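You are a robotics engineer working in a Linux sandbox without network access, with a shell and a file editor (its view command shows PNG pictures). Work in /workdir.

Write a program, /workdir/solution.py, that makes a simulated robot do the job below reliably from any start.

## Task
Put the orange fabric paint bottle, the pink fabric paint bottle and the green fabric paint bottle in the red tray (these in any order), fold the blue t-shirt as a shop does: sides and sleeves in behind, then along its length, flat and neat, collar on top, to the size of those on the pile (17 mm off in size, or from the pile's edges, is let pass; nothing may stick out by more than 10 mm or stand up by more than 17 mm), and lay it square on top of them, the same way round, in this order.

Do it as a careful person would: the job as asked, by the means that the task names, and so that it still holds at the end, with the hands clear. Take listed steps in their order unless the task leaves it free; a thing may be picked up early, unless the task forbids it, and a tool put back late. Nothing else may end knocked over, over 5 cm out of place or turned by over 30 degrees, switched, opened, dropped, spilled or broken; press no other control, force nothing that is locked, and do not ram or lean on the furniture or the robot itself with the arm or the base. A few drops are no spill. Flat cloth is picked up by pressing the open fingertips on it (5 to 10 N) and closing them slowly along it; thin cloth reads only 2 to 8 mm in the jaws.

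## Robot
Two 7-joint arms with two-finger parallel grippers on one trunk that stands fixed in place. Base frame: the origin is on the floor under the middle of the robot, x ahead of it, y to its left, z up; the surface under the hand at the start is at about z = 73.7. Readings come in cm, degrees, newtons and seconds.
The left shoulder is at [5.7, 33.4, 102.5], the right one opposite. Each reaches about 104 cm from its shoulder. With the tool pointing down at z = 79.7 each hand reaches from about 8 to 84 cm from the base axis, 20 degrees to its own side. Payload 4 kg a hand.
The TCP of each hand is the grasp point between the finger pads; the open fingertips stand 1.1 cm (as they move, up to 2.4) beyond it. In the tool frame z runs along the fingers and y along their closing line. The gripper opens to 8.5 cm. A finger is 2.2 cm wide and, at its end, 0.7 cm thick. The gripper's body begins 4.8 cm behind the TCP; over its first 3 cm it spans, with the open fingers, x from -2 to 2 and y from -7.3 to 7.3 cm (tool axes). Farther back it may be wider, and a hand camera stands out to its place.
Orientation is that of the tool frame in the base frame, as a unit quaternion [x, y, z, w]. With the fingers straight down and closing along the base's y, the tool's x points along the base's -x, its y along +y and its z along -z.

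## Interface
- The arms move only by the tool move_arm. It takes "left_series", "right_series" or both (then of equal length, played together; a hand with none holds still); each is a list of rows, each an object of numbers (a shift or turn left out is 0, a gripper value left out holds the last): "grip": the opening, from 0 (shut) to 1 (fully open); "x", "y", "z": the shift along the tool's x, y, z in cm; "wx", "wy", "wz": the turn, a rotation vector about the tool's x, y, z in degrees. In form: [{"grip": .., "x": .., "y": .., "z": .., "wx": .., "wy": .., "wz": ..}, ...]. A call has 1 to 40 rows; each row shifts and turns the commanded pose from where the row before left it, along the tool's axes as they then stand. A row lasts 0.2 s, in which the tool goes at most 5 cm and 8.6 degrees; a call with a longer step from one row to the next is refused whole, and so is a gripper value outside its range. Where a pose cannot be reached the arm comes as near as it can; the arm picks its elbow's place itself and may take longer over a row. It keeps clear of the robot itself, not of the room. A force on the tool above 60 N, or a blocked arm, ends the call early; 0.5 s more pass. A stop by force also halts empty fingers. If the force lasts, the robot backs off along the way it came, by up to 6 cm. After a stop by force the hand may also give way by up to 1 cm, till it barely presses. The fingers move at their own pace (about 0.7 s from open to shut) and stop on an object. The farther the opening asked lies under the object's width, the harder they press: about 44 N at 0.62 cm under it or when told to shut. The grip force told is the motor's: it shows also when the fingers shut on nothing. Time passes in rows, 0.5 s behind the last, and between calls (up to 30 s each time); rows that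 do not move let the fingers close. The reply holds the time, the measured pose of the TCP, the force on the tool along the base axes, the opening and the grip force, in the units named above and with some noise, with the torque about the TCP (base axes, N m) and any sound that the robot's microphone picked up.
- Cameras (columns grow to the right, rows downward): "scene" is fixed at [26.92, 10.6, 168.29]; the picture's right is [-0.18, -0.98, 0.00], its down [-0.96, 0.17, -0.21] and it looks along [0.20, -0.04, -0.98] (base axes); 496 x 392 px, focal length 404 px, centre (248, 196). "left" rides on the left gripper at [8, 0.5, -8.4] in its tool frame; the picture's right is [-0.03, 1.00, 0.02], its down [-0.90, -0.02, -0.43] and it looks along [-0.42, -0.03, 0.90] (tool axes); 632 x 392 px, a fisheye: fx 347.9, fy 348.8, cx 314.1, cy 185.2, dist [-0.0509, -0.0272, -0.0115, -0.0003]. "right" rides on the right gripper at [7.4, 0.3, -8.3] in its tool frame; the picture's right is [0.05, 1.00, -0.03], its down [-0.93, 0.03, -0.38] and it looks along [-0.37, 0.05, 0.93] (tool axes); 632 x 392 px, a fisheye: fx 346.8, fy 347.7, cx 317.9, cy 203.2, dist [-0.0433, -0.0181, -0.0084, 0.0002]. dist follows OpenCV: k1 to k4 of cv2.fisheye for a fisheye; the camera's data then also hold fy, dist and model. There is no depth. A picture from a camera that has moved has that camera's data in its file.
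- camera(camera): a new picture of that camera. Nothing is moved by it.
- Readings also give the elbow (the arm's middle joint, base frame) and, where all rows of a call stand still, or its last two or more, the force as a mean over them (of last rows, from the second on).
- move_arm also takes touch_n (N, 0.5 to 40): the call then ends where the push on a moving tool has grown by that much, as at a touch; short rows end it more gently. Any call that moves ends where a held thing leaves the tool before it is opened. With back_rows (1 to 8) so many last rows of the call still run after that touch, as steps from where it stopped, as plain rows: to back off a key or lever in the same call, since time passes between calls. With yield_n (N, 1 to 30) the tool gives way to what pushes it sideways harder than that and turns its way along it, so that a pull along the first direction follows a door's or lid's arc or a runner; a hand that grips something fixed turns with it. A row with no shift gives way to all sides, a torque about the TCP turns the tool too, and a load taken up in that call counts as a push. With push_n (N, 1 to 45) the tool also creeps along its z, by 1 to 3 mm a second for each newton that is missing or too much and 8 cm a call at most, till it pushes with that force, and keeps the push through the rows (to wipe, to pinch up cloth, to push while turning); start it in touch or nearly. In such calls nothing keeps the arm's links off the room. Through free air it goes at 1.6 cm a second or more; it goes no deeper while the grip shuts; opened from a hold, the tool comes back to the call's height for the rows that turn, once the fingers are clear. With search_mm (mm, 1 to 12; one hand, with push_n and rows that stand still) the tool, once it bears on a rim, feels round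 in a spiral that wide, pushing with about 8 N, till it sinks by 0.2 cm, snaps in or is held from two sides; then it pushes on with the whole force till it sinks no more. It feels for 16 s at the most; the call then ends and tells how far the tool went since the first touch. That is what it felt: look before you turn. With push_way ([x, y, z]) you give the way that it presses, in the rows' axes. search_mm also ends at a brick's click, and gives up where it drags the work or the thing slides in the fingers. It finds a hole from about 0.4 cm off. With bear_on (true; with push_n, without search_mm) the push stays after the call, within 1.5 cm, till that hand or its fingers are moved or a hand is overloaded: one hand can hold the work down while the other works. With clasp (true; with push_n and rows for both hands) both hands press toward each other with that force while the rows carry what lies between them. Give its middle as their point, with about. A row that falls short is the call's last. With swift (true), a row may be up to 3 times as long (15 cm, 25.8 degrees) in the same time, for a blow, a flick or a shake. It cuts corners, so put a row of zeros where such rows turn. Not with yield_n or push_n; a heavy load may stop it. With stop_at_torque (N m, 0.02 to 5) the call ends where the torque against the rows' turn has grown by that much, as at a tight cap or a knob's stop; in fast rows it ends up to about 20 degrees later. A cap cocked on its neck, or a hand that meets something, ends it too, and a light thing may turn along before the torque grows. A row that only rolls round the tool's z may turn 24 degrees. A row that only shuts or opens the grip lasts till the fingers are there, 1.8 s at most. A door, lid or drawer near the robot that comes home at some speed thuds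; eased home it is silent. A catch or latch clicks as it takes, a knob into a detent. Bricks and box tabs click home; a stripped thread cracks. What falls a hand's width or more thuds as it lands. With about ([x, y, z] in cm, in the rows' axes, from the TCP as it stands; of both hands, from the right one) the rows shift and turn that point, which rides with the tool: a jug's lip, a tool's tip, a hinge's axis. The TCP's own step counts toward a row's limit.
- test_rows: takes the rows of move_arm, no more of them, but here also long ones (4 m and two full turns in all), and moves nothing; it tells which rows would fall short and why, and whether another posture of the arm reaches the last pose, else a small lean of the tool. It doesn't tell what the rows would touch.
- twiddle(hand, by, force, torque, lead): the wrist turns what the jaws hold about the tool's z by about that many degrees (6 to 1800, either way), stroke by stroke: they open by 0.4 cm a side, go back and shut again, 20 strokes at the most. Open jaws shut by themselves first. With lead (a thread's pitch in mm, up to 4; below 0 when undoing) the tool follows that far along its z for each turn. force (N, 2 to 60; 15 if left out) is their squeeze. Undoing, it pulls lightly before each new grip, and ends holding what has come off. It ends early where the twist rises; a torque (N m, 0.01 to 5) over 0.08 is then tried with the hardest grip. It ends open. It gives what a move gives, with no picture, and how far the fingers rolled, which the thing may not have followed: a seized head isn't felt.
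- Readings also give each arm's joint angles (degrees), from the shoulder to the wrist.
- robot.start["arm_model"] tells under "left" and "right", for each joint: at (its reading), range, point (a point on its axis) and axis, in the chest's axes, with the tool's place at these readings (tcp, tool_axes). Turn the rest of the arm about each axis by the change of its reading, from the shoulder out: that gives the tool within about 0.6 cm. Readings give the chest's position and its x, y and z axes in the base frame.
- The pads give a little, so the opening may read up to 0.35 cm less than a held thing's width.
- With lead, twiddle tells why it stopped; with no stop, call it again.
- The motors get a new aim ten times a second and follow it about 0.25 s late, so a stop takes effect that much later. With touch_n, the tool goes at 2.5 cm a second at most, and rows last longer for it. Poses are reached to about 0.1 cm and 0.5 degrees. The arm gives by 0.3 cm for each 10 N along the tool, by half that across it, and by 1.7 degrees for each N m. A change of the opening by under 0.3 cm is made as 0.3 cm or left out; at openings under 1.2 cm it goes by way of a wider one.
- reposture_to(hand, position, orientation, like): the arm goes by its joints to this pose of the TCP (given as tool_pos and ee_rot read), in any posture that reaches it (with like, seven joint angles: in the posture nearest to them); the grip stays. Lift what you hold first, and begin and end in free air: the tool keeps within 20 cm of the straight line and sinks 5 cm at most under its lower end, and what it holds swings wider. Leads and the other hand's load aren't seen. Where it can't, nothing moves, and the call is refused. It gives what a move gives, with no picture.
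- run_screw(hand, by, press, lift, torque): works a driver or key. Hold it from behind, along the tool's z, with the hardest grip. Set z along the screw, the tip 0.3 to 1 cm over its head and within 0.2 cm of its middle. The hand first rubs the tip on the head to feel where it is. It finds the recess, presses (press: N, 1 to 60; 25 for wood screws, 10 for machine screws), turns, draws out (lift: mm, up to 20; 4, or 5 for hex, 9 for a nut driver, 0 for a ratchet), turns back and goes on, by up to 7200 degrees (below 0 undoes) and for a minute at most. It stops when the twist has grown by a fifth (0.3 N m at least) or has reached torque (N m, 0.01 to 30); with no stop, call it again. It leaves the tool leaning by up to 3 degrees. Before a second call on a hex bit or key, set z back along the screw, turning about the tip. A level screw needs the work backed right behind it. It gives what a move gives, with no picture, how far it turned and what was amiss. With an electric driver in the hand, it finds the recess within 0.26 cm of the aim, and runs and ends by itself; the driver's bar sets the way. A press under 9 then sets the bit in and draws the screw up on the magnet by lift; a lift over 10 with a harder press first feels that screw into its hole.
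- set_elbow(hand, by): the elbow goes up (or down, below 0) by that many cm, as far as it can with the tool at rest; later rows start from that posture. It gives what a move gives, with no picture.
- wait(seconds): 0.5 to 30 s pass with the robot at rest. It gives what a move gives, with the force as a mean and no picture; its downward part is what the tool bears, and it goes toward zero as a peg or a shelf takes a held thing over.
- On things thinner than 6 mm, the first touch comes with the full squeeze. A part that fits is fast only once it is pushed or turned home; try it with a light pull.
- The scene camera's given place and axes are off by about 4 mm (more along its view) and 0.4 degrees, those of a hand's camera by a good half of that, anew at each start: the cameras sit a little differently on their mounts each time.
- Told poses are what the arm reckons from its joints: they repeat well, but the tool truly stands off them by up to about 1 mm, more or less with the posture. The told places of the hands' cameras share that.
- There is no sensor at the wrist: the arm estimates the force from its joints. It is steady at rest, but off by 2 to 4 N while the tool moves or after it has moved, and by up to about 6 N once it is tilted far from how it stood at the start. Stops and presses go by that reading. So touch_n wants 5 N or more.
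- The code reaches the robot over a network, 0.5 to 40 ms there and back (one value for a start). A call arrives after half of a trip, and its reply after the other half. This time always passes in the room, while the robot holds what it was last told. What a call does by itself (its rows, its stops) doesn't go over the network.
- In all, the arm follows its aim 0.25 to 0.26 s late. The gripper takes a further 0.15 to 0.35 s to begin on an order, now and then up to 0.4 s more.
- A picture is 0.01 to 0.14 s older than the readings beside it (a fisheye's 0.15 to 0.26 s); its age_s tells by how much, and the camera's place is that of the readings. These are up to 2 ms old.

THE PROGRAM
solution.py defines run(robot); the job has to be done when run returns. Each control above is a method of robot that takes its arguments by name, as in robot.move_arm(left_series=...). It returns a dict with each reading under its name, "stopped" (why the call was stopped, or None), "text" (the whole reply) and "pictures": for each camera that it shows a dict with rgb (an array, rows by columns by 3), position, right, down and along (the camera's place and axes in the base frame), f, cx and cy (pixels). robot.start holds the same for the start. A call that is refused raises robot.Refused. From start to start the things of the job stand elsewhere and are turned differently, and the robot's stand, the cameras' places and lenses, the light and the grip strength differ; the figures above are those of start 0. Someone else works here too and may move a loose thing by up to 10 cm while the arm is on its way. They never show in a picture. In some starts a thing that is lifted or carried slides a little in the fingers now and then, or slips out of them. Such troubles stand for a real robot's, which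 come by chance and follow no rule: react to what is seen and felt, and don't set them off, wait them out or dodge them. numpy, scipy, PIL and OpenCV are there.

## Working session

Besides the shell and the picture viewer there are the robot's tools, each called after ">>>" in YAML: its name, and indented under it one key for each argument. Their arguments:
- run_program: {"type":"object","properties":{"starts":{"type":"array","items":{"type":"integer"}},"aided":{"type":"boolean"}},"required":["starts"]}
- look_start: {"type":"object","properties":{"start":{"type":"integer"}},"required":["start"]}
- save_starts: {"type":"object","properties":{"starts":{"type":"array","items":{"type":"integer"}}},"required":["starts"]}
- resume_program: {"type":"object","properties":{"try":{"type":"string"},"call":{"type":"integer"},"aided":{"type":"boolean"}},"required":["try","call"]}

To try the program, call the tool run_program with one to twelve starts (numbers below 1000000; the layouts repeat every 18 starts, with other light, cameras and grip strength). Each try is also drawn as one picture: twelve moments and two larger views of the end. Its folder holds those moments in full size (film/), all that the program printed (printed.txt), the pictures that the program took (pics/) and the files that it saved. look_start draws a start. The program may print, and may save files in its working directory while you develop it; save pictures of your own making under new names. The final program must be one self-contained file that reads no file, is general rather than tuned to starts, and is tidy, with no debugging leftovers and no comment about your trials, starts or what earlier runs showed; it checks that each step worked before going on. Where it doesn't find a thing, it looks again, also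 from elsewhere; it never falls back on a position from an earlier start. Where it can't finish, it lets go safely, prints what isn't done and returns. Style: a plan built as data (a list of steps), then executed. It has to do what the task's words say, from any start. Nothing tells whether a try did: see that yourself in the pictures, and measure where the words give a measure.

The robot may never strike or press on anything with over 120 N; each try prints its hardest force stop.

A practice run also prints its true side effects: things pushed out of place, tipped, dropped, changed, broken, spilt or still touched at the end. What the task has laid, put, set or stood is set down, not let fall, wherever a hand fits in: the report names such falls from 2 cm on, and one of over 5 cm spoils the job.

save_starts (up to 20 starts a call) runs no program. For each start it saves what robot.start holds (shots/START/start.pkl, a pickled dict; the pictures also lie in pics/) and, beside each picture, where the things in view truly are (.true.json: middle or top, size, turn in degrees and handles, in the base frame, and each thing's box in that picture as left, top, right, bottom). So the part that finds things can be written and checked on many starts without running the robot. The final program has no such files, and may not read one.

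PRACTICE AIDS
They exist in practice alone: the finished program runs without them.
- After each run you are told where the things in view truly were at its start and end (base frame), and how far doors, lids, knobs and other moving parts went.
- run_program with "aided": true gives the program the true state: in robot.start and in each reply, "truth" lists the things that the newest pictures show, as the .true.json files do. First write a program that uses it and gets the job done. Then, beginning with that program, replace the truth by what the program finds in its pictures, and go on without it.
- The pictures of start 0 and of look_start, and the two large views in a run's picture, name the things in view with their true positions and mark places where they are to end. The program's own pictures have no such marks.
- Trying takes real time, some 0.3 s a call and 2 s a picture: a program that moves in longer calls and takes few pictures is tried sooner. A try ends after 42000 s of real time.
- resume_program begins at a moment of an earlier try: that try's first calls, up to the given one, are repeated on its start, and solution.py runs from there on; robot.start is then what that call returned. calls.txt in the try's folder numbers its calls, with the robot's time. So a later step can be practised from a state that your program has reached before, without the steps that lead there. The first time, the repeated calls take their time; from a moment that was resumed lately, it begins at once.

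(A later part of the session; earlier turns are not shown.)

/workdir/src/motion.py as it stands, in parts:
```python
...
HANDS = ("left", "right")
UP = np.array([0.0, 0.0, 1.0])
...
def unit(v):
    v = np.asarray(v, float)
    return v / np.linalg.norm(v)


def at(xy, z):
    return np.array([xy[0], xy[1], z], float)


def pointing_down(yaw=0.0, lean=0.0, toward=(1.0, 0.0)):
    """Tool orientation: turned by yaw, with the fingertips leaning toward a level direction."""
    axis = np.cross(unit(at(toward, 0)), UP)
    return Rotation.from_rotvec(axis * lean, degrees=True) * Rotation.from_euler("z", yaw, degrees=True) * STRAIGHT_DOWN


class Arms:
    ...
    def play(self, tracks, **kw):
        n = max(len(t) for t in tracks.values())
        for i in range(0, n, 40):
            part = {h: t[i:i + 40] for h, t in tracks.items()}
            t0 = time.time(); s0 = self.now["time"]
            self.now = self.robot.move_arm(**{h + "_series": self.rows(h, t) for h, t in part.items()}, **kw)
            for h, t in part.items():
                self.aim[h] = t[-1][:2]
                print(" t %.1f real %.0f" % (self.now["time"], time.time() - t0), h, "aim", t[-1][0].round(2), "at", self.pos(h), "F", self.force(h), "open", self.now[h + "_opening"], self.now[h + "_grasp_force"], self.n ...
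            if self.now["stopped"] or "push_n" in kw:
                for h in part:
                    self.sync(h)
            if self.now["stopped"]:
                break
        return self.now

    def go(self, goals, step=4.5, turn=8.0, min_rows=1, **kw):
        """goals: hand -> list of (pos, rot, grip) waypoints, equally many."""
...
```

View /workdir/runs/003_start3/film.png

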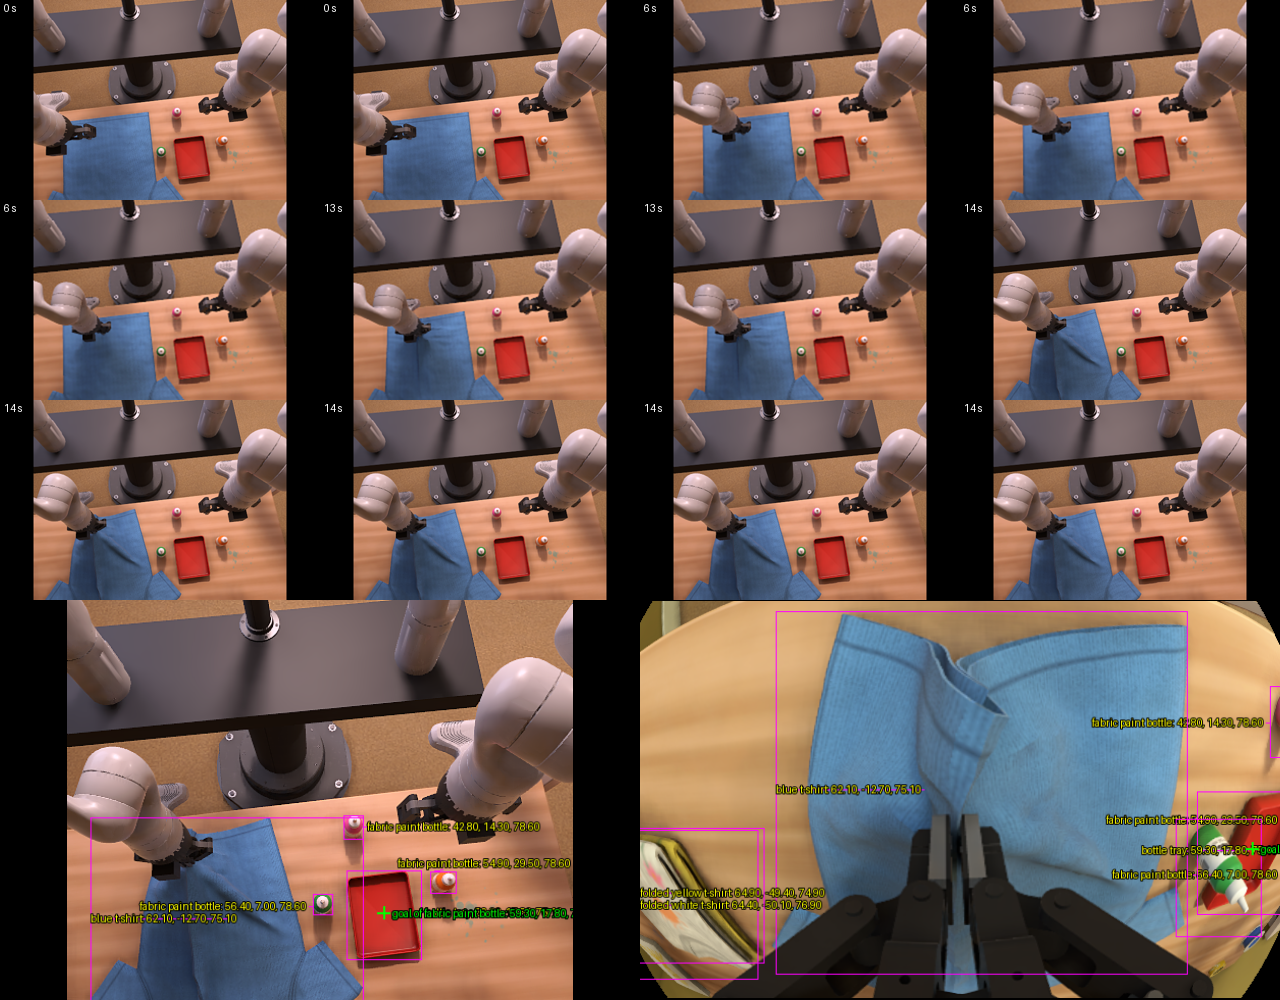

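View /workdir/runs/002_start3/pics/000_right.png

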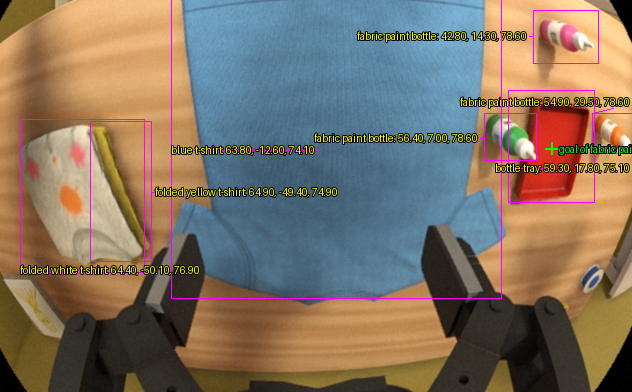

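```bash
cd /workdir; cat > src/kin.py <<'EOF'
import numpy as np, pickle
from scipy.spatial.transform import Rotation
class Kin:
    def __init__(s, start, h):
        m = start["arm_model"][h]
        s.at = np.radians(m["at"]); s.rng = np.radians(m["range"]); s.pt = np.array(m["point"]); s.ax = np.array(m["axis"]); s.ax/=np.linalg.norm(s.ax,axis=1)[:,None]
        s.tcp = np.array(m["tcp"]); s.R = np.array(m["tool_axes"]).T; s.chest = np.array(start["chest position"])
    def fk(s, q):
        R = np.eye(3); t = np.zeros(3); P=[]; A=[]
        Rs = Rotation.from_rotvec(s.ax*(q-s.at)[:,None]).as_matrix()
        for i in range(7):
            P.append(R@s.pt[i]+t); A.append(R@s.ax[i])
            t = t + R@(s.pt[i]-Rs[i]@s.pt[i]); R = R@Rs[i]
        return R@s.tcp+t+s.chest, R@s.R, np.array(P)+s.chest, np.array(A)
    def ik(s, q, p, r, it=30):
        q=q.copy(); Rm=r.as_matrix()
        for _ in range(it):
            x,R,P,A = s.fk(q)
            e = np.r_[(p-x)/30, Rotation.from_matrix(Rm@R.T).as_rotvec()]
            if np.linalg.norm(e)<1e-4: break
            J = np.vstack([np.cross(A,x-P).T/30, A.T])
            free=np.ones(7,bool)
            for _ in range(3):
                Jf=J*free
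                dq = Jf.T@np.linalg.solve(Jf@Jf.T+1e-3*np.eye(6), e)
                bad=((q+dq<s.rng[:,0])|(q+dq>s.rng[:,1]))&free
                if not bad.any(): break
                free&=~bad
            q = np.clip(q+dq*min(1,0.3/(np.abs(dq).max()+1e-9)), s.rng[:,0], s.rng[:,1])
        return q, np.linalg.norm(e[:3])*30, np.degrees(np.linalg.norm(e[3:]))
if __name__=="__main__":
    d=pickle.load(open('/workdir/shots/3/start.pkl','rb'))
    k=Kin(d,'right')
    print(k.fk(np.radians([-11.4, 56.5, -57.5, 110.0, 68.2, 51.6, 97.2]))[0], k.fk(np.radians([-19.3, 66.3, -62.3, 26.6, 53.9, 117.3, 175.2]))[0])
    np.set_printoptions(precision=2,suppress=True)
    for h in ('left','right'):
        print(*Kin(d,h).fk(np.zeros(7)),sep='\n')
EOF
python3 src/kin.py; python3 -c "
from PIL import Image
a=[Image.open('/workdir/runs/003_start3/pics/'+n) for n in ('002_right.png','008_right.png','010_right.png','011_left.png')]
W=Image.new('RGB',(1264,784))
for i,x in enumerate(a): W.paste(x,(632*(i%2),392*(i//2)))
W.save('/workdir/v/a.png')"
```

```text
[ 46.8341793  -15.75661719  76.57612226] [ 63.2445588  -43.73088649  96.23196278]
[  5.97  32.88 206.92]
[[-1.  0. -0.]
 [-0. -1. -0.]
 [-0. -0.  1.]]
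[[  5.99  33.01  89.63]
 [  5.99  33.55 102.47]
 [  5.99  34.18 123.51]
 [  5.98  33.55 144.54]
 [  5.98  32.92 165.39]
 [  5.98  32.9  175.97]
 [  5.97  32.88 192.71]]
[[ 0.  0. -1.]
 [-0.  1.  0.]
 [-0.  0.  1.]
 [-0.  1. -0.]
 [-0.  0.  1.]
 [-0.  1. -0.]
 [-0. -0.  1.]]
[  5.98 -32.86 206.92]
[[-1.  0. -0.]
 [-0. -1. -0.]
 [-0. -0.  1.]]
[[  5.99 -32.99  89.63]
 [  5.99 -33.53 102.47]
 [  5.99 -34.17 123.51]
 [  5.99 -33.52 144.54]
 [  5.99 -32.89 165.38]
 [  5.99 -32.88 175.97]
 [  5.98 -32.86 192.72]]
[[ 0.  0.  1.]
 [-0.  1.  0.]
 [-0.  0. -1.]
 [-0.  1. -0.]
 [-0. -0. -1.]
 [-0.  1.  0.]
 [ 0.  0. -1.]]
```

View /workdir/v/a.png

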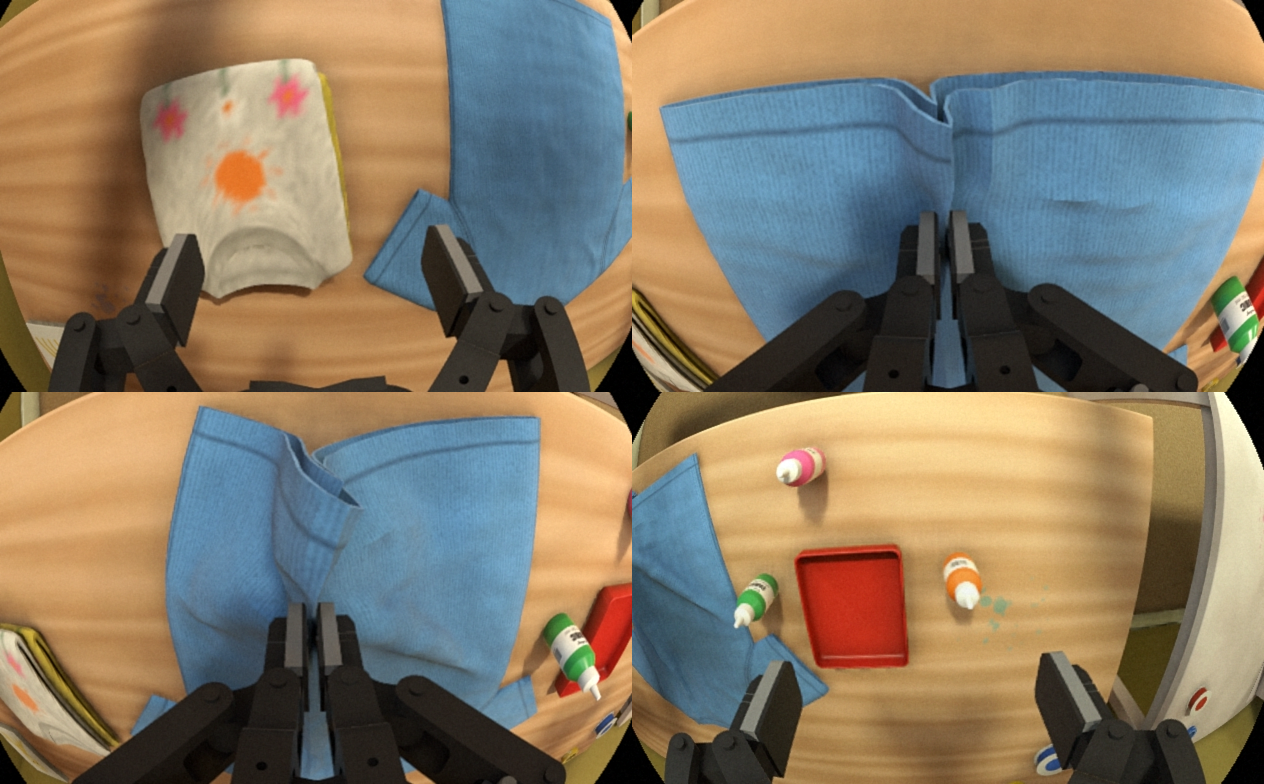

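```bash
cd /workdir; python3 - <<'EOF'
s=open('src/motion.py').read()
s=s.replace('''            if self.now["stopped"] or "push_n" in kw:''','''            short = [l for l in self.now["text"].splitlines() if ":" not in l[:22] and "joints allow" not in l]
            if short: print("   !!", short)
            if self.now["stopped"] or "push_n" in kw or "out of reach" in self.now["text"]:''')
open('src/motion.py','w').write(s)
EOF
cat > src/lab.py <<'EOF'

import pickle
TIP = 2.4
def tcp(tip, r):
    return np.asarray(tip, float) - r.apply([0, 0, TIP])

def lean_to(yaw, vec):
    """vec: level vector, length = lean in degrees"""
    n = np.linalg.norm(vec)
    return pointing_down(yaw, n, vec) if n > 1e-6 else pointing_down(yaw)

class Lab:
    def __init__(s, robot):
        s.robot = robot; s.A = Arms(robot); s.shots = []
        s.truth = robot.start.get("truth") or robot.camera(camera="scene")["truth"]
        s.z = [t for t in s.truth if t["name"] == "bottle tray"][0]["foot_top_z"][0]
    def frame(s, a=None, b=None):
        if a is None:
            t = [t for t in s.truth if t["name"] == "blue t-shirt"][0]
            a, b = t["own_corners"][:2]
        a, b = np.array(a[:2]), np.array(b[:2])
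        s.o = (a + b) / 2; s.v = unit(b - a); s.u = np.array([s.v[1], -s.v[0]])
        s.yaw = np.degrees(np.arctan2(s.u[1], s.u[0]))
    def P(s, u, v, h=0):
        return at(s.o + u * s.u + v * s.v, s.z + h)
    def R(s, yaw=0, lu=0, lv=0):
        return lean_to(s.yaw + yaw, lu * s.u + lv * s.v)
    def snap(s, tag, *cams):
        for c in cams:
            r = s.robot.camera(camera=c)
            s.shots.append((tag, c, r["pictures"][c]))
        for t in r.get("truth", []):
            if t["name"] == "blue t-shirt":
                f = lambda p: [round(float(x), 1) for x in ((np.array(p[:2]) - s.o) @ s.u, (np.array(p[:2]) - s.o) @ s.v, p[2] - s.z)]
                print("TRUE", tag, [f(p) for p in t["own_corners"]], "neck", f(t["neck"]), "top %.1f" % (t["top_z"] - s.z))
        pickle.dump(dict(shots=s.shots, z=s.z, o=s.o, u=s.u), open("shots.pkl", "wb"))
    def pinch(s, g, opening=3.0, push=7, n=4):
        A = s.A
        A.go({h: [(tcp(p + [0, 0, 14], r), r, opening / 8.5), (tcp(p + [0, 0, 4], r), r, opening / 8.5)] for h, (p, r) in g.items()})
        A.play({h: [(tcp(p + [0, 0, dz + 1.1 * abs(r.apply([1, 0, 0])[2])], r), r, None) for dz in (1.5, 0.5, 0.15)] for h, (p, r) in g.items()})
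        A.play({h: [(*A.aim[h], x) for x in np.linspace(opening / 8.5, 0, n + 1)[1:]] for h in g}, push_n=push)
    def arc(s, g, n=12, rise=0.65):
        tr = {}
        for h, (p1, r1) in g.items():
            q, r0 = s.A.aim[h]; p0 = q + r0.apply([0, 0, TIP])
            d = np.linalg.norm((p1 - p0)[:2]) / 2
            sl = Slerp([0, 1], Rotation.concatenate([r0, r1]))
            tr[h] = []
            for k in np.arange(1, n + 1) / n:
                a = 0.5 * (1 - np.cos(np.pi * k)) / 2 + 0.5 * k
                tr[h].append((tcp(p0 + (p1 - p0) * a + UP * rise * d * np.sin(np.pi * k), sl(k)), sl(k), None))
        s.A.play(tr)
    def release(s, hs, away=(0, 0), opening=3.0):
        A = s.A
        A.play({h: [(*A.aim[h], opening / 8.5), (A.aim[h][0] + at(away, 1), A.aim[h][1], None), (A.aim[h][0] + at(away, 5), A.aim[h][1], None), (A.aim[h][0] + at(away, 9.5), A.aim[h][1], None), (A.aim[h][0] + at(away, 14), A.aim[h][1], None)] for h in hs})
    def survey(s, tag, u=18, v=0, h=30):
        s.A.go({"left": [([45, 30, 102], pointing_down(0), 1)], "right": [(s.P(u, v, h), s.R(0), 1)]})
        s.snap(tag, "scene", "right")
EOF
cat > src/e1.py <<'EOF'

def run(robot):
    L = Lab(robot); L.frame(); P, R, A = L.P, L.R, L.A
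    var = {24: "A", 33: "B", 34: "C", 41: "D"}[int(round(L.o[0]))]
    print("variant", var)
    if var == "A":
        L.pinch({"left": (P(33.3, 22.5), R(0)), "right": (P(2, 14.6), R(0))})
        L.snap("pinched", "left", "right")
        L.arc({"left": (P(33.3, -3, 1.5), R(0, 10, -10)), "right": (P(2, 4.8, 1.5), R(0, 0, 30))})
        L.snap("over", "scene", "left", "right")
        L.release(HANDS, -2 * L.v)
        L.survey("done")
    if var in "BC":
        def sleeve():
            L.pinch({"right": (P(33.3, -23.5), R(0, 0, 5))}, opening=3.4)
            L.snap("pinched", "right")
            L.arc({"right": (P(33.3, 3.5, 1.5), R(0, 0, -30))})
            L.snap("over", "right")
            L.release(["right"], 2 * L.v)
            L.survey("sleeve")
        def hem():
            L.pinch({"right": (P(2, -15.5), R(0, 0, 5))}, opening=3.4)
            L.snap("pinched", "right")
            L.arc({"right": (P(2, -4.5, 1.5), R(0, 0, -30))}, n=8)
            L.snap("over", "right")
            L.release(["right"], 2 * L.v)
            L.survey("hem")
        if var == "B":
            sleeve()
        else:
            hem(); sleeve()
EOF
cat src/motion.py src/lab.py src/e1.py > solution.py
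```

```text
(no output)
```

>>> run_program:
  starts: [7,8,10]
  aided: true

```text
start 7: the program ran to its end; ended at 16 s after 13 calls; force stops 0; side effects: none; picture: runs/004_start7/film.png
truly, at the start (base frame, cm): fabric paint bottle middle [44.7, 20.2, 80.1], turned -104.0 degrees; red tray top [42.9, 8.5, 75.3], turned -90.0 degrees; fabric paint bottle middle [28.5, 11.6, 80.1], turned 12.0 degrees; fabric paint bottle middle [28.2, 3.8, 80.1], turned -86.0 degrees; blue t-shirt middle [46.8, -22.0, 75.1], its own corners (two of the hem, then the upper outer ends) [[23.5, -38.5, 75.1], [23.7, -5.2, 75.1], [58.4, 3.1, 75.2], [58.1, -47.3, 75.2]], the middle of its top edge [67.1, -22.2, 75.0], 100% lying open; bottle tray middle [42.9, 8.5, 76.0], turned -90.0 degrees
truly, at the end (base frame, cm): fabric paint bottle middle [44.7, 20.2, 80.1], turned -104.0 degrees; red tray top [42.9, 8.5, 75.3], turned -90.0 degrees; fabric paint bottle middle [28.5, 11.6, 80.1], turned 12.0 degrees; fabric paint bottle middle [28.2, 3.8, 80.1], turned -86.0 degrees; blue t-shirt middle [46.7, -23.0, 75.3], its own corners (two of the hem, then the upper outer ends) [[23.5, -37.3, 75.1], [24.3, -16.0, 77.3], [58.9, -13.7, 76.0], [58.1, -45.9, 75.0]], the middle of its top edge [66.8, -20.6, 75.0], 83% lying open; bottle tray middle [42.9, 8.5, 76.0], turned -90.0 degrees; ribbon reel middle [75.0, 37.9, 75.9], turned -102.0 degrees
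variant A
 t 3.3 real 2 left aim [57.03  0.45 81.3 ] at [57.02  0.42 81.3 ] F [0.  1.6 1.1] open 3.0 0.0 None
 t 3.3 real 2 right aim [25.69 -7.26 81.3 ] at [25.73 -7.21 81.32] F [-0.3 -0.8  0.2] open 2.97 0.0 None
 t 5.2 real 18 left aim [57.03  0.45 77.45] at [57.05  0.45 77.49] F [-0.5  0.5  3.7] open 3.0 0.3 None
 t 5.2 real 18 right aim [25.69 -7.26 77.45] at [25.66 -7.28 77.47] F [1.3 0.4 3.1] open 2.97 0.1 None
 t 7.5 real 39 left aim [57.03  0.45 77.45] at [57.06  0.41 77.51] F [-0.8  0.4  6.4] open 0.19 44.5 None
 t 7.5 real 39 right aim [25.69 -7.26 77.45] at [25.67 -7.31 77.5 ] F [ 0.5 -0.3  5.3] open 0.35 44.6 None
TRUE pinched [[-0.0, -15.5, 0.2], [0.2, 15.8, 0.1], [34.6, 23.8, 0.1], [34.6, -23.9, 0.2]] neck [43.3, 1.4, 0.1] top 1.4
 t 9.7 real 52 left aim [ 56.47 -24.63  78.73] at [ 56.71 -14.86  85.93] F [-1.5  1.6  0.9] open 0.19 44.5 None
 t 9.7 real 52 right aim [ 25.62 -18.26  78.48] at [ 25.64 -13.57  81.02] F [-0.4  0.3 -0.3] open 0.35 44.4 None
   !! ['right hand out of reach, approached as far as the arm can: row 7 (row 7: joint 4 at its end (1 is at the shoulder); short by 0.4 cm and 1.0 degrees)']
TRUE over [[-0.0, -15.5, 0.2], [0.3, 10.3, 3.7], [34.6, 8.1, 8.0], [34.6, -23.8, 0.1]] neck [43.2, 1.5, 0.1] top 9.6
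 t 12.6 real 26 left aim [ 56.7  -16.86  99.93] at [ 56.6  -16.77  99.96] F [-0.4 -0.9  2.6] open 3.0 0.0 None
 t 12.6 real 26 right aim [ 25.63 -15.57  95.02] at [ 25.61 -15.55  95.09] F [ 0.5  0.3 -0.9] open 3.05 0.1 None
 t 16.2 real 2 left aim [ 45.  30. 102.] at [ 45.11  29.98 101.97] F [-0.8 -0.3  0.4] open 8.53 0.1 None
 t 16.2 real 2 right aim [ 41.6  -21.96 104.9 ] at [ 41.42 -21.89 104.92] F [0.5 0.8 0.5] open 8.53 0.1 None
TRUE done [[-0.0, -15.5, 0.2], [0.7, 5.9, 2.4], [35.3, 8.4, 1.1], [34.6, -23.8, 0.1]] neck [43.2, 1.5, 0.1] top 2.8

start 8: the program ran to its end; ended at 20 s after 10 calls; force stops 0; side effects: none; picture: runs/004_start8/film.png
truly, at the start (base frame, cm): fabric paint bottle middle [37.3, 18.8, 79.7], turned 65.0 degrees; red tray top [53.9, 11.2, 75.3], turned -93.0 degrees; fabric paint bottle middle [34.0, 8.5, 79.7], turned -102.0 degrees; fabric paint bottle middle [41.4, 2.8, 79.7], turned -81.0 degrees; blue t-shirt middle [56.4, -19.5, 75.2], its own corners (two of the hem, then the upper outer ends) [[32.3, -34.8, 75.1], [34.1, -1.6, 75.2], [69.2, 5.1, 75.3], [66.5, -45.3, 75.3]], the middle of its top edge [76.6, -20.5, 75.1], 100% lying open; bottle tray middle [53.9, 11.2, 76.0], turned -93.0 degrees; folded white t-shirt middle [42.0, -52.0, 77.9]
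truly, at the end (base frame, cm): fabric paint bottle middle [37.3, 18.8, 79.7], turned 65.0 degrees; red tray top [53.9, 11.2, 75.3], turned -93.0 degrees; fabric paint bottle middle [34.0, 8.5, 79.7], turned -102.0 degrees; fabric paint bottle middle [41.4, 2.8, 79.7], turned -81.0 degrees; blue t-shirt middle [56.5, -19.2, 75.2], its own corners (two of the hem, then the upper outer ends) [[32.8, -34.8, 75.1], [34.1, -1.6, 75.1], [69.2, 5.1, 75.1], [66.6, -43.8, 75.1]], the middle of its top edge [76.6, -19.9, 75.1], 100% lying open; bottle tray middle [53.9, 11.2, 76.0], turned -93.0 degrees; folded white t-shirt middle [42.0, -52.0, 77.9]; folded yellow t-shirt middle [42.6, -51.4, 75.9]
variant B
 t 3.0 real 2 right aim [ 65.17 -43.68  81.39] at [ 65.2  -43.59  81.35] F [ 0.   1.7 -0.3] open 3.45 0.1 None
 t 4.0 real 8 right aim [ 65.17 -43.68  77.54] at [ 65.24 -43.64  77.68] F [-1.1 -0.1  2.9] open 3.45 0.3 None
 t 11.2 real 91 right aim [ 65.17 -43.68  77.54] at [ 65.33 -43.73  77.59] F [-0.7 -1.1  7. ] open 0.0 30.5 None
TRUE pinched [[-0.0, -16.6, 0.1], [-0.0, 16.6, 0.1], [34.7, 25.2, 0.1], [34.8, -23.6, 0.0]] neck [43.5, 0.1, 0.1] top 1.0
 t 14.1 real 13 right aim [ 66.71 -15.31  78.58] at [ 66.74 -15.21  78.22] F [-0.5 -1.3 -0.1] open 0.0 30.3 None
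TRUE over [[-0.0, -16.6, 0.1], [-0.0, 16.6, 0.1], [34.7, 25.2, 0.1], [34.7, -24.2, 0.1]] neck [43.5, 0.1, 0.1] top 0.9
 t 16.9 real 23 right aim [ 66.81 -13.31  92.58] at [ 66.87 -13.15  92.12] F [-0.3 -0.6  0.2] open 3.0 0.1 None
 t 19.7 real 2 left aim [ 45.  30. 102.] at [ 45.02  29.98 102.01] F [-0.2 -1.9 -0.3] open 8.53 0.0 None
 t 19.7 real 2 right aim [ 51.17 -19.17 105.  ] at [ 51.33 -18.99 104.61] F [0.3 0.  0.2] open 8.53 0.2 None
TRUE sleeve [[0.5, -16.6, 0.1], [-0.0, 16.6, 0.1], [34.7, 25.2, 0.1], [34.7, -23.8, 0.1]] neck [43.4, 0.7, 0.1] top 0.7

start 10: the program ran to its end; ended at 26 s after 20 calls; force stops 0; side effects: none; picture: runs/004_start10/film.png
truly, at the start (base frame, cm): fabric paint bottle middle [35.9, 16.5, 78.6], turned -86.0 degrees; red tray top [52.6, 10.4, 73.8], turned -88.0 degrees; fabric paint bottle middle [35.8, 9.0, 78.6], turned -119.0 degrees; fabric paint bottle middle [51.0, 0.0, 78.6], turned -84.0 degrees; blue t-shirt middle [57.6, -20.0, 73.6], its own corners (two of the hem, then the upper outer ends) [[34.9, -37.3, 73.6], [34.0, -4.0, 73.6], [68.4, 5.6, 73.7], [69.7, -44.9, 73.7]], the middle of its top edge [77.8, -19.4, 73.5], 100% lying open; bottle tray middle [52.6, 10.4, 74.5], turned -88.0 degrees; ribbon reel middle [83.9, 39.7, 76.9], turned -148.0 degrees; folded white t-shirt middle [48.4, -57.5, 76.3]; folded yellow t-shirt middle [49.0, -56.9, 74.4]
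truly, at the end (base frame, cm): fabric paint bottle middle [35.9, 16.5, 78.6], turned -86.0 degrees; red tray top [52.6, 10.4, 73.8], turned -88.0 degrees; fabric paint bottle middle [35.8, 9.0, 78.6], turned -119.0 degrees; fabric paint bottle middle [51.0, 0.0, 78.6], turned -84.0 degrees; blue t-shirt middle [56.7, -19.5, 73.8], its own corners (two of the hem, then the upper outer ends) [[34.4, -24.9, 75.4], [33.4, -4.9, 73.6], [67.7, 5.2, 73.7], [65.5, -43.5, 73.7]], the middle of its top edge [77.2, -19.8, 73.6], 93% lying open; bottle tray middle [52.6, 10.4, 74.5], turned -88.0 degrees
variant C
 t 2.4 real 2 right aim [ 36.87 -36.3   79.79] at [ 36.83 -36.32  79.83] F [-0.8  1.  -1. ] open 3.43 0.1 None
 t 3.5 real 5 right aim [ 36.87 -36.3   75.94] at [ 36.82 -36.29  75.89] F [1.  3.6 0.5] open 3.43 0.0 None
 t 6.0 real 37 right aim [ 36.87 -36.3   75.94] at [ 36.95 -36.14  75.94] F [-0.3  3.5  8.3] open 0.36 37.5 None
TRUE pinched [[0.1, -15.6, 0.2], [-0.7, 15.7, 0.3], [33.7, 25.0, 0.3], [34.8, -25.3, 0.2]] neck [43.2, 0.1, 0.1] top 1.4
 t 8.2 real 59 right aim [ 36.54 -23.89  76.98] at [ 36.42 -24.    76.62] F [0.2 1.  0.7] open 0.36 37.4 None
TRUE over [[-0.1, -4.7, 1.3], [-0.7, 15.8, 0.2], [33.9, 24.9, 0.3], [30.4, -23.7, 0.3]] neck [42.8, -0.3, 0.2] top 2.8
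 t 10.3 real 36 right aim [ 36.48 -21.9   90.98] at [ 36.44 -21.9   90.66] F [ 1.1  0.1 -0.7] open 3.04 0.2 None
 t 12.6 real 1 left aim [ 45.  30. 102.] at [ 45.01  30.04 101.96] F [-0.6  1.  -0.8] open 8.53 0.1 None
 t 12.6 real 1 right aim [ 52.44 -20.16 103.4 ] at [ 52.36 -20.12 102.95] F [-0.2  1.7  0.9] open 8.53 0.0 None
TRUE hem [[-0.2, -4.2, 2.0], [-0.6, 15.8, 0.2], [33.9, 24.9, 0.3], [30.4, -23.7, 0.3]] neck [42.8, -0.3, 0.2] top 2.8
 t 15.2 real 2 right aim [ 68.38 -43.45  79.79] at [ 68.32 -43.58  79.51] F [-1.3  1.  -0.3] open 3.43 0.0 None
 t 16.4 real 4 right aim [ 68.38 -43.45  75.94] at [ 68.32 -43.51  75.86] F [-1.8  1.5  6.1] open 3.48 0.5 None
 t 18.1 real 9 right aim [ 68.38 -43.45  75.94] at [ 68.3  -43.64  75.81] F [ 0.1 -1.1  3.4] open 0.0 35.3 None
TRUE pinched [[-0.2, -4.2, 2.0], [-0.6, 15.8, 0.2], [33.9, 24.9, 0.3], [30.4, -23.7, 0.3]] neck [42.8, -0.3, 0.2] top 2.8
 t 21.8 real 5 right aim [ 67.61 -15.05  76.98] at [ 67.57 -15.06  77.03] F [ 2.2  1.6 -0.6] open 0.0 35.4 None
TRUE over [[-0.2, -4.2, 2.0], [-0.6, 15.8, 0.2], [33.9, 24.9, 0.3], [30.4, -23.7, 0.3]] neck [42.8, -0.3, 0.2] top 2.8
 t 23.9 real 5 right aim [ 67.56 -13.05  90.98] at [ 67.53 -13.16  91.07] F [ 0.4  0.4 -0.4] open 2.99 0.1 None
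 t 25.7 real 1 left aim [ 45.  30. 102.] at [ 45.01  30.05 101.96] F [ 0.4  0.8 -0.9] open 8.53 0.1 None
 t 25.7 real 1 right aim [ 52.44 -20.16 103.4 ] at [ 52.42 -20.41 103.43] F [0.7 1.3 0. ] open 8.53 0.1 None
TRUE sleeve [[-0.2, -4.2, 2.0], [-0.6, 15.8, 0.2], [33.9, 24.9, 0.3], [30.4, -23.7, 0.3]] neck [42.8, -0.3, 0.2] top 2.8
```

```bash
cd /workdir; cat > src/view.py <<'EOF'
import sys, pickle, numpy as np, cv2, glob
from PIL import Image
def project(c, P):
    d = P - np.array(c["position"]); x, y, z = d@np.array(c["right"]), d@np.array(c["down"]), d@np.array(c["along"])
    if c.get("model") == "fisheye":
        r = np.hypot(x, y)+1e-9; t = np.arctan2(r, z); k = c["dist"]
        s = t*(1+k[0]*t**2+k[1]*t**4+k[2]*t**6+k[3]*t**8)/r
        s = np.where(t<1.15, s, 1e4)
    else: s = 1/z
    return (c["cx"]+c["f"]*x*s).astype(np.float32), (c["cy"]+c.get("fy",c["f"])*y*s).astype(np.float32)
def rect(c, d, sc=7, ur=(-6,50), vr=(-28,28), h=0.3):
    u=d["u"]; v=np.array([-u[1],u[0]])
    U,V=np.meshgrid(np.arange(ur[1],ur[0],-1/sc), np.arange(vr[1],vr[0],-1/sc), indexing="ij")
    P=np.dstack([d["o"][0]+U*u[0]+V*v[0], d["o"][1]+U*u[1]+V*v[1], U*0+d["z"]+h])
    im=cv2.remap(np.array(c["rgb"]).astype(np.uint8), *project(c,P), cv2.INTER_CUBIC)
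    for a in range(-20,70,10):
        for b in range(-60,60,10):
            cv2.circle(im,(int((vr[1]-b)*sc),int((ur[1]-a)*sc)),1,(255,255,0),-1)
    return im
def sheet(ims, cols, out, w=None):
    H=max(i.shape[0] for i in ims); W=max(i.shape[1] for i in ims)
    S=np.zeros((H*((len(ims)+cols-1)//cols),W*cols,3),np.uint8)
    for k,i in enumerate(ims): S[H*(k//cols):H*(k//cols)+i.shape[0], W*(k%cols):W*(k%cols)+i.shape[1]]=i
    if w and S.shape[1]>w: S=cv2.resize(S,None,fx=w/S.shape[1],fy=w/S.shape[1],interpolation=cv2.INTER_AREA)
    Image.fromarray(S).save(out)
def label(im,t):
    im=np.ascontiguousarray(im); cv2.putText(im,t,(3,16),0,0.55,(0,0,0),3); cv2.putText(im,t,(3,16),0,0.55,(255,255,0),1); return im
if __name__=="__main__":
    # view.py cols glob spec...   spec = tag:cam[:r]
    cols=int(sys.argv[1]); ims=[]
    for f in sorted(glob.glob("/workdir/runs/"+sys.argv[2]+"/shots.pkl"), key=lambda f:(len(f),f)):
        d=pickle.load(open(f,"rb"))
        for tag,cam,c in d["shots"]:
            for sp in sys.argv[3:]:
                sp=sp.split(":")
                if sp[0] in (tag,"*") and sp[1] in (cam,"*"):
                    im=rect(c,d) if len(sp)>2 else np.array(c["rgb"]).astype(np.uint8).copy()
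                    ims.append(label(im,f.split("/")[-2][4:]+" "+tag+" "+cam[0]))
    sheet(ims,cols,"/workdir/v/a.png",1600)
EOF
python3 src/view.py 3 '004*' pinched:left pinched:right over:right done:right hem:right
```

```text
(no output)
```

View /workdir/v/a.png

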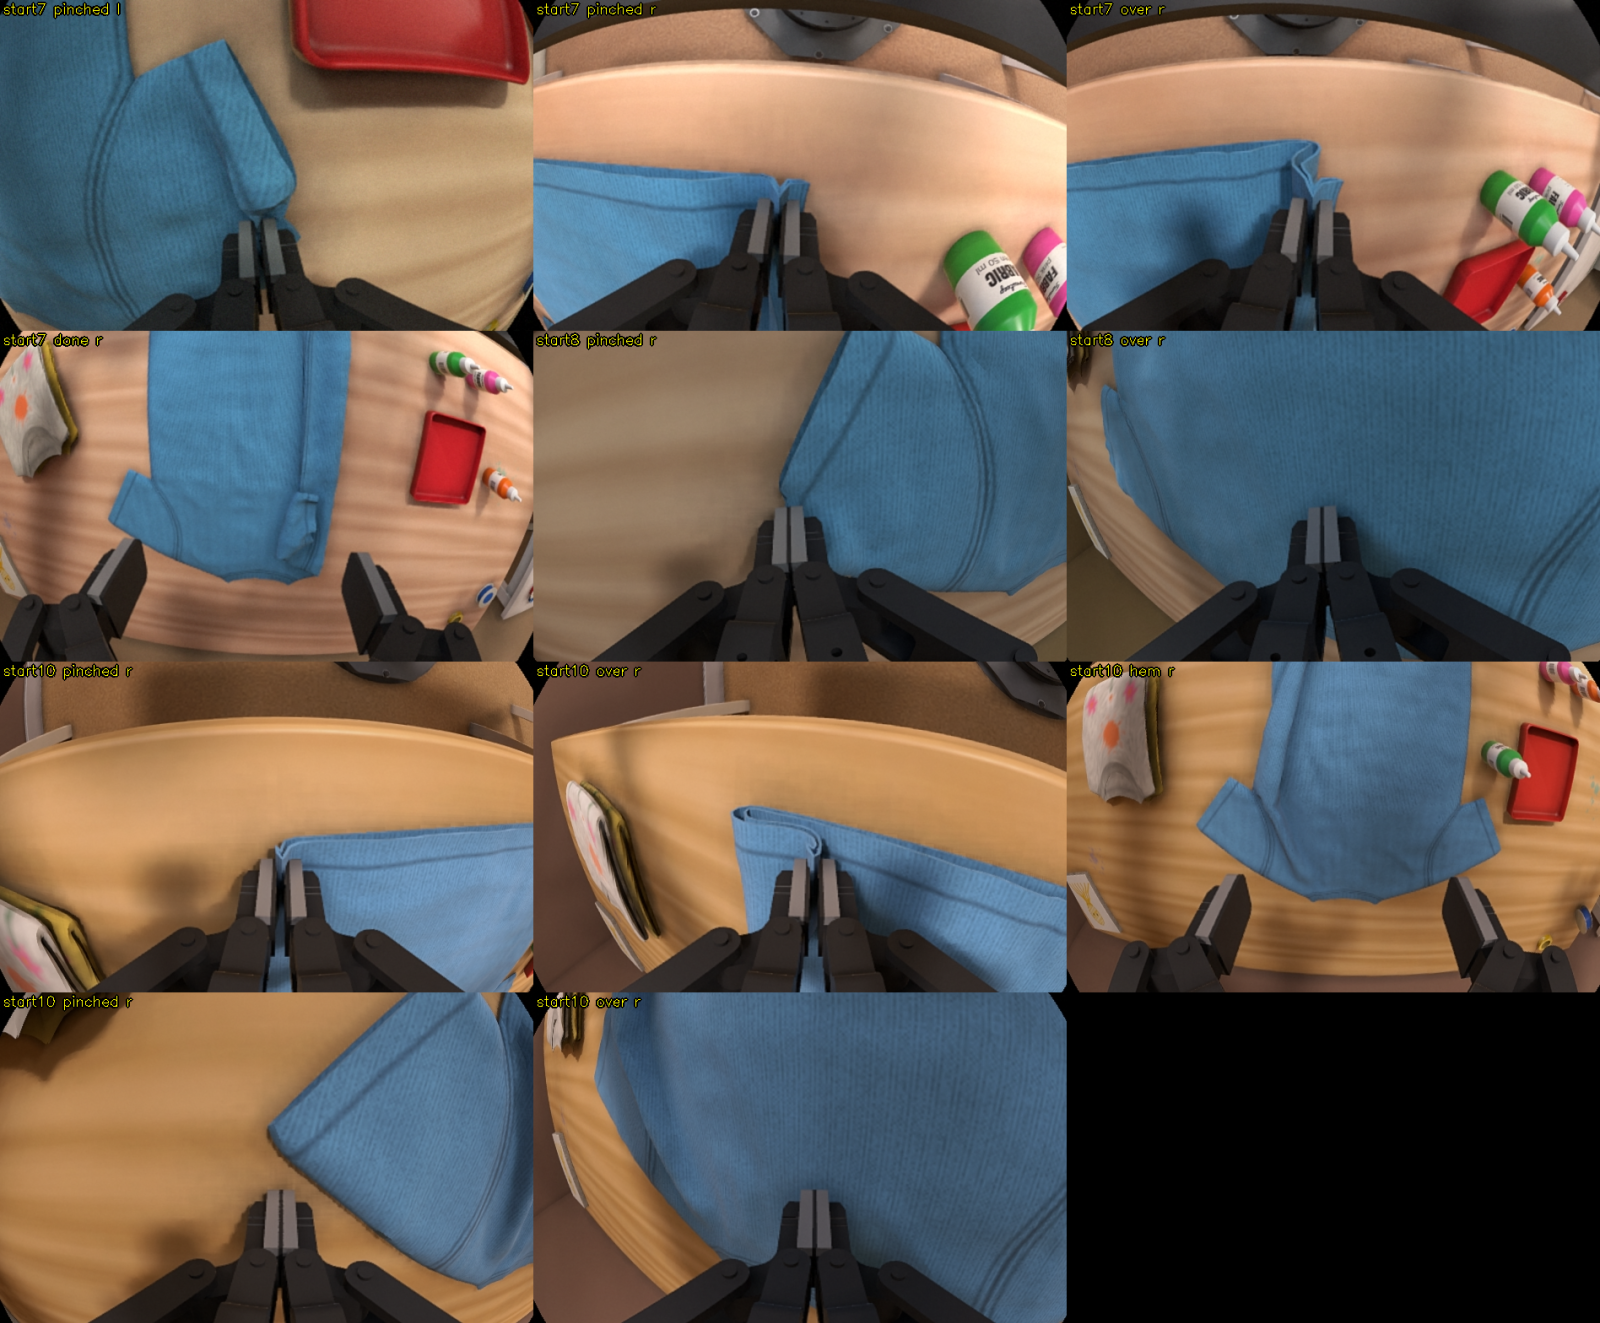

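>>> save_starts:
  starts: [26,44,62,80,98,116,134,152,170,188,206,18,36,31,49,35,53,23,41,29]

```text
shots/26: start.pkl, pics/000_scene.true.json, pics/000_right.true.json, pics/000_left.true.json
shots/44: start.pkl, pics/000_scene.true.json, pics/000_right.true.json, pics/000_left.true.json
shots/62: start.pkl, pics/000_scene.true.json, pics/000_right.true.json, pics/000_left.true.json
shots/80: start.pkl, pics/000_scene.true.json, pics/000_right.true.json, pics/000_left.true.json
shots/98: start.pkl, pics/000_scene.true.json, pics/000_right.true.json, pics/000_left.true.json
shots/116: start.pkl, pics/000_scene.true.json, pics/000_right.true.json, pics/000_left.true.json
shots/134: start.pkl, pics/000_scene.true.json, pics/000_right.true.json, pics/000_left.true.json
shots/152: start.pkl, pics/000_scene.true.json, pics/000_right.true.json, pics/000_left.true.json
shots/170: start.pkl, pics/000_scene.true.json, pics/000_right.true.json, pics/000_left.true.json
shots/188: start.pkl, pics/000_scene.true.json, pics/000_right.true.json, pics/000_left.true.json
shots/206: start.pkl, pics/000_scene.true.json, pics/000_right.true.json, pics/000_left.true.json
shots/18: start.pkl, pics/000_scene.true.json, pics/000_right.true.json, pics/000_left.true.json
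shots/36: start.pkl, pics/000_scene.true.json, pics/000_right.true.json, pics/000_left.true.json
shots/31: start.pkl, pics/000_scene.true.json, pics/000_right.true.json, pics/000_left.true.json
shots/49: start.pkl, pics/000_scene.true.json, pics/000_right.true.json, pics/000_left.true.json
shots/35: start.pkl, pics/000_scene.true.json, pics/000_right.true.json, pics/000_left.true.json
shots/53: start.pkl, pics/000_scene.true.json, pics/000_right.true.json, pics/000_left.true.json
shots/23: start.pkl, pics/000_scene.true.json, pics/000_right.true.json, pics/000_left.true.json
shots/41: start.pkl, pics/000_scene.true.json, pics/000_right.true.json, pics/000_left.true.json
shots/29: start.pkl, pics/000_scene.true.json, pics/000_right.true.json, pics/000_left.true.json
```

```bash
cd /workdir; cat > src/table.py <<'EOF'
import json,glob,sys,pickle,numpy as np,os
def things(s):
    out={}
    for f in sorted(glob.glob(f'/workdir/shots/{s}/pics/*.true.json')):
        for t in json.load(open(f))['things']:
            out[t['name']]=t
    return out
if __name__=="__main__":
  for s in map(int,sys.argv[1:]):
    T=things(s); d=pickle.load(open(f'/workdir/shots/{s}/start.pkl','rb'))
    t=T.get('blue t-shirt')
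    print(s,s%18, t and (t['own_corners'],t['neck'],round(t['top_z']-T['bottle tray']['foot_top_z'][0],1)), T.get('folded white t-shirt',{}).get('centre'), d['pictures']['scene']['position'])
EOF
python3 src/table.py 8 26 44 62 80 98 116 134 152 170 188 206 0 18 36 13 31 49 17 35 53 5 23 41 29
```

```text
8 8 ([[32.3, -34.8, 75.1], [34.1, -1.6, 75.2], [69.2, 5.1, 75.3], [66.5, -45.3, 75.3]], [76.6, -20.5, 75.1], 0.7) [42.0, -52.0, 77.9] [ 33.96   9.65 170.79]
26 8 ([[32.3, -34.8, 75.1], [34.1, -1.6, 75.2], [69.2, 5.1, 75.3], [66.5, -45.3, 75.3]], [76.6, -20.5, 75.1], 0.7) [42.0, -52.0, 77.9] [ 23.93   1.83 170.26]
44 8 ([[32.3, -34.8, 75.1], [34.1, -1.6, 75.2], [69.2, 5.1, 75.3], [66.5, -45.3, 75.3]], [76.6, -20.5, 75.1], 0.7) [42.0, -52.0, 77.9] [ 31.92   6.02 171.11]
62 8 ([[32.3, -34.8, 75.1], [34.1, -1.6, 75.2], [69.2, 5.1, 75.3], [66.5, -45.3, 75.3]], [76.6, -20.5, 75.1], 0.7) [42.0, -52.0, 77.9] [ 32.9   11.36 170.13]
80 8 ([[32.3, -34.8, 75.1], [34.1, -1.6, 75.2], [69.2, 5.1, 75.3], [66.5, -45.3, 75.3]], [76.6, -20.5, 75.1], 0.7) [42.0, -52.0, 77.9] [ 13.96  -5.13 168.84]
98 8 ([[32.3, -34.8, 75.1], [34.1, -1.6, 75.2], [69.2, 5.1, 75.3], [66.5, -45.3, 75.3]], [76.6, -20.5, 75.1], 0.7) [42.0, -52.0, 77.9] [ 58.63  -9.39 166.89]
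116 8 ([[32.3, -34.8, 75.1], [34.1, -1.6, 75.2], [69.2, 5.1, 75.3], [66.5, -45.3, 75.3]], [76.6, -20.5, 75.1], 0.7) [42.0, -52.0, 77.9] [ 37.28  -6.67 172.42]
134 8 ([[32.3, -34.8, 75.1], [34.1, -1.6, 75.2], [69.2, 5.1, 75.3], [66.5, -45.3, 75.3]], [76.6, -20.5, 75.1], 0.7) [42.0, -52.0, 77.9] [ 22.18 -18.18 168.03]
152 8 ([[32.3, -34.8, 75.1], [34.1, -1.6, 75.2], [69.2, 5.1, 75.3], [66.5, -45.3, 75.3]], [76.6, -20.5, 75.1], 0.7) [42.0, -52.0, 77.9] [ 25.68   3.84 170.58]
170 8 ([[32.3, -34.8, 75.1], [34.1, -1.6, 75.2], [69.2, 5.1, 75.3], [66.5, -45.3, 75.3]], [76.6, -20.5, 75.1], 0.7) None [ 10.62   8.51 168.57]
188 8 ([[32.3, -34.8, 75.1], [34.1, -1.6, 75.2], [69.2, 5.1, 75.3], [66.5, -45.3, 75.3]], [76.6, -20.5, 75.1], 0.7) [42.0, -52.0, 77.9] [ 11.27  11.74 166.79]
206 8 ([[32.3, -34.8, 75.1], [34.1, -1.6, 75.2], [69.2, 5.1, 75.3], [66.5, -45.3, 75.3]], [76.6, -20.5, 75.1], 0.7) [42.0, -52.0, 77.9] [ 47.91   4.46 170.05]
0 0 ([[42.3, -28.0, 73.9], [38.8, 5.0, 73.9], [72.4, 17.1, 73.9], [66.5, -17.3, 76.2]], [83.5, -7.1, 73.9], 3.0) None [ 26.92  10.6  168.29]
18 0 ([[42.3, -28.0, 73.9], [38.8, 5.0, 73.9], [72.4, 17.1, 73.9], [66.5, -17.3, 76.2]], [83.5, -7.1, 73.9], 3.0) None [ 51.15   6.17 171.44]
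36 0 ([[42.3, -28.0, 73.9], [38.8, 5.0, 73.9], [72.4, 17.1, 73.9], [66.5, -17.3, 76.2]], [83.5, -7.1, 73.9], 3.0) None [ 46.63  -3.08 169.63]
13 13 ([[60.5, -21.5, 75.8], [40.6, -2.9, 74.2], [75.0, 7.3, 74.0], [76.7, -43.1, 74.0]], [84.6, -17.6, 73.9], 3.0) None [ 11.18  -6.6  165.63]
31 13 ([[60.5, -21.5, 75.8], [40.6, -2.9, 74.2], [74.9, 7.3, 74.0], [76.7, -43.0, 74.0]], [84.6, -17.5, 73.9], 3.0) None [ 32.28  -4.38 170.98]
49 13 ([[60.5, -21.5, 75.8], [40.6, -2.9, 74.2], [74.9, 7.3, 74.0], [76.7, -43.0, 74.0]], [84.6, -17.5, 73.9], 3.0) None [ 58.13 -15.57 168.11]
17 17 ([[28.8, -31.8, 73.3], [28.7, 1.5, 73.3], [63.8, 9.5, 73.4], [63.9, -39.4, 73.8]], [66.8, -15.9, 74.9], 3.8) None [ 13.44  -3.25 165.45]
35 17 ([[28.8, -31.8, 73.3], [28.7, 1.5, 73.3], [63.8, 9.5, 73.4], [63.9, -39.4, 73.8]], [66.8, -15.9, 74.9], 3.8) None [ 44.69   7.51 170.9 ]
53 17 ([[28.8, -31.8, 73.3], [28.7, 1.5, 73.3], [63.8, 9.5, 73.4], [63.9, -39.4, 73.8]], [66.8, -15.9, 74.9], 3.8) None [ 19.71  12.8  166.76]
5 5 ([[41.0, -36.7, 76.7], [33.7, -11.2, 74.2], [68.9, -4.5, 74.3], [66.0, -54.8, 74.2]], [76.2, -30.1, 74.2], 2.9) None [ 36.64  -2.28 170.87]
23 5 ([[41.0, -36.7, 76.7], [33.7, -11.2, 74.2], [68.9, -4.4, 74.3], [66.1, -54.8, 74.2]], [76.2, -30.1, 74.2], 2.9) [39.4, -73.9, 77.0] [ 64.93 -18.48 168.75]
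41 5 ([[41.0, -36.7, 76.7], [33.7, -11.2, 74.2], [68.9, -4.4, 74.3], [66.1, -54.8, 74.2]], [76.2, -30.1, 74.2], 2.9) None [ 38.2  -25.53 169.69]
29 11 ([[33.2, -29.1, 73.2], [31.5, 4.2, 73.3], [65.7, 14.5, 73.4], [68.2, -35.9, 73.4]], [75.7, -10.3, 73.2], 0.7) None [ 15.97  21.72 165.15]
```

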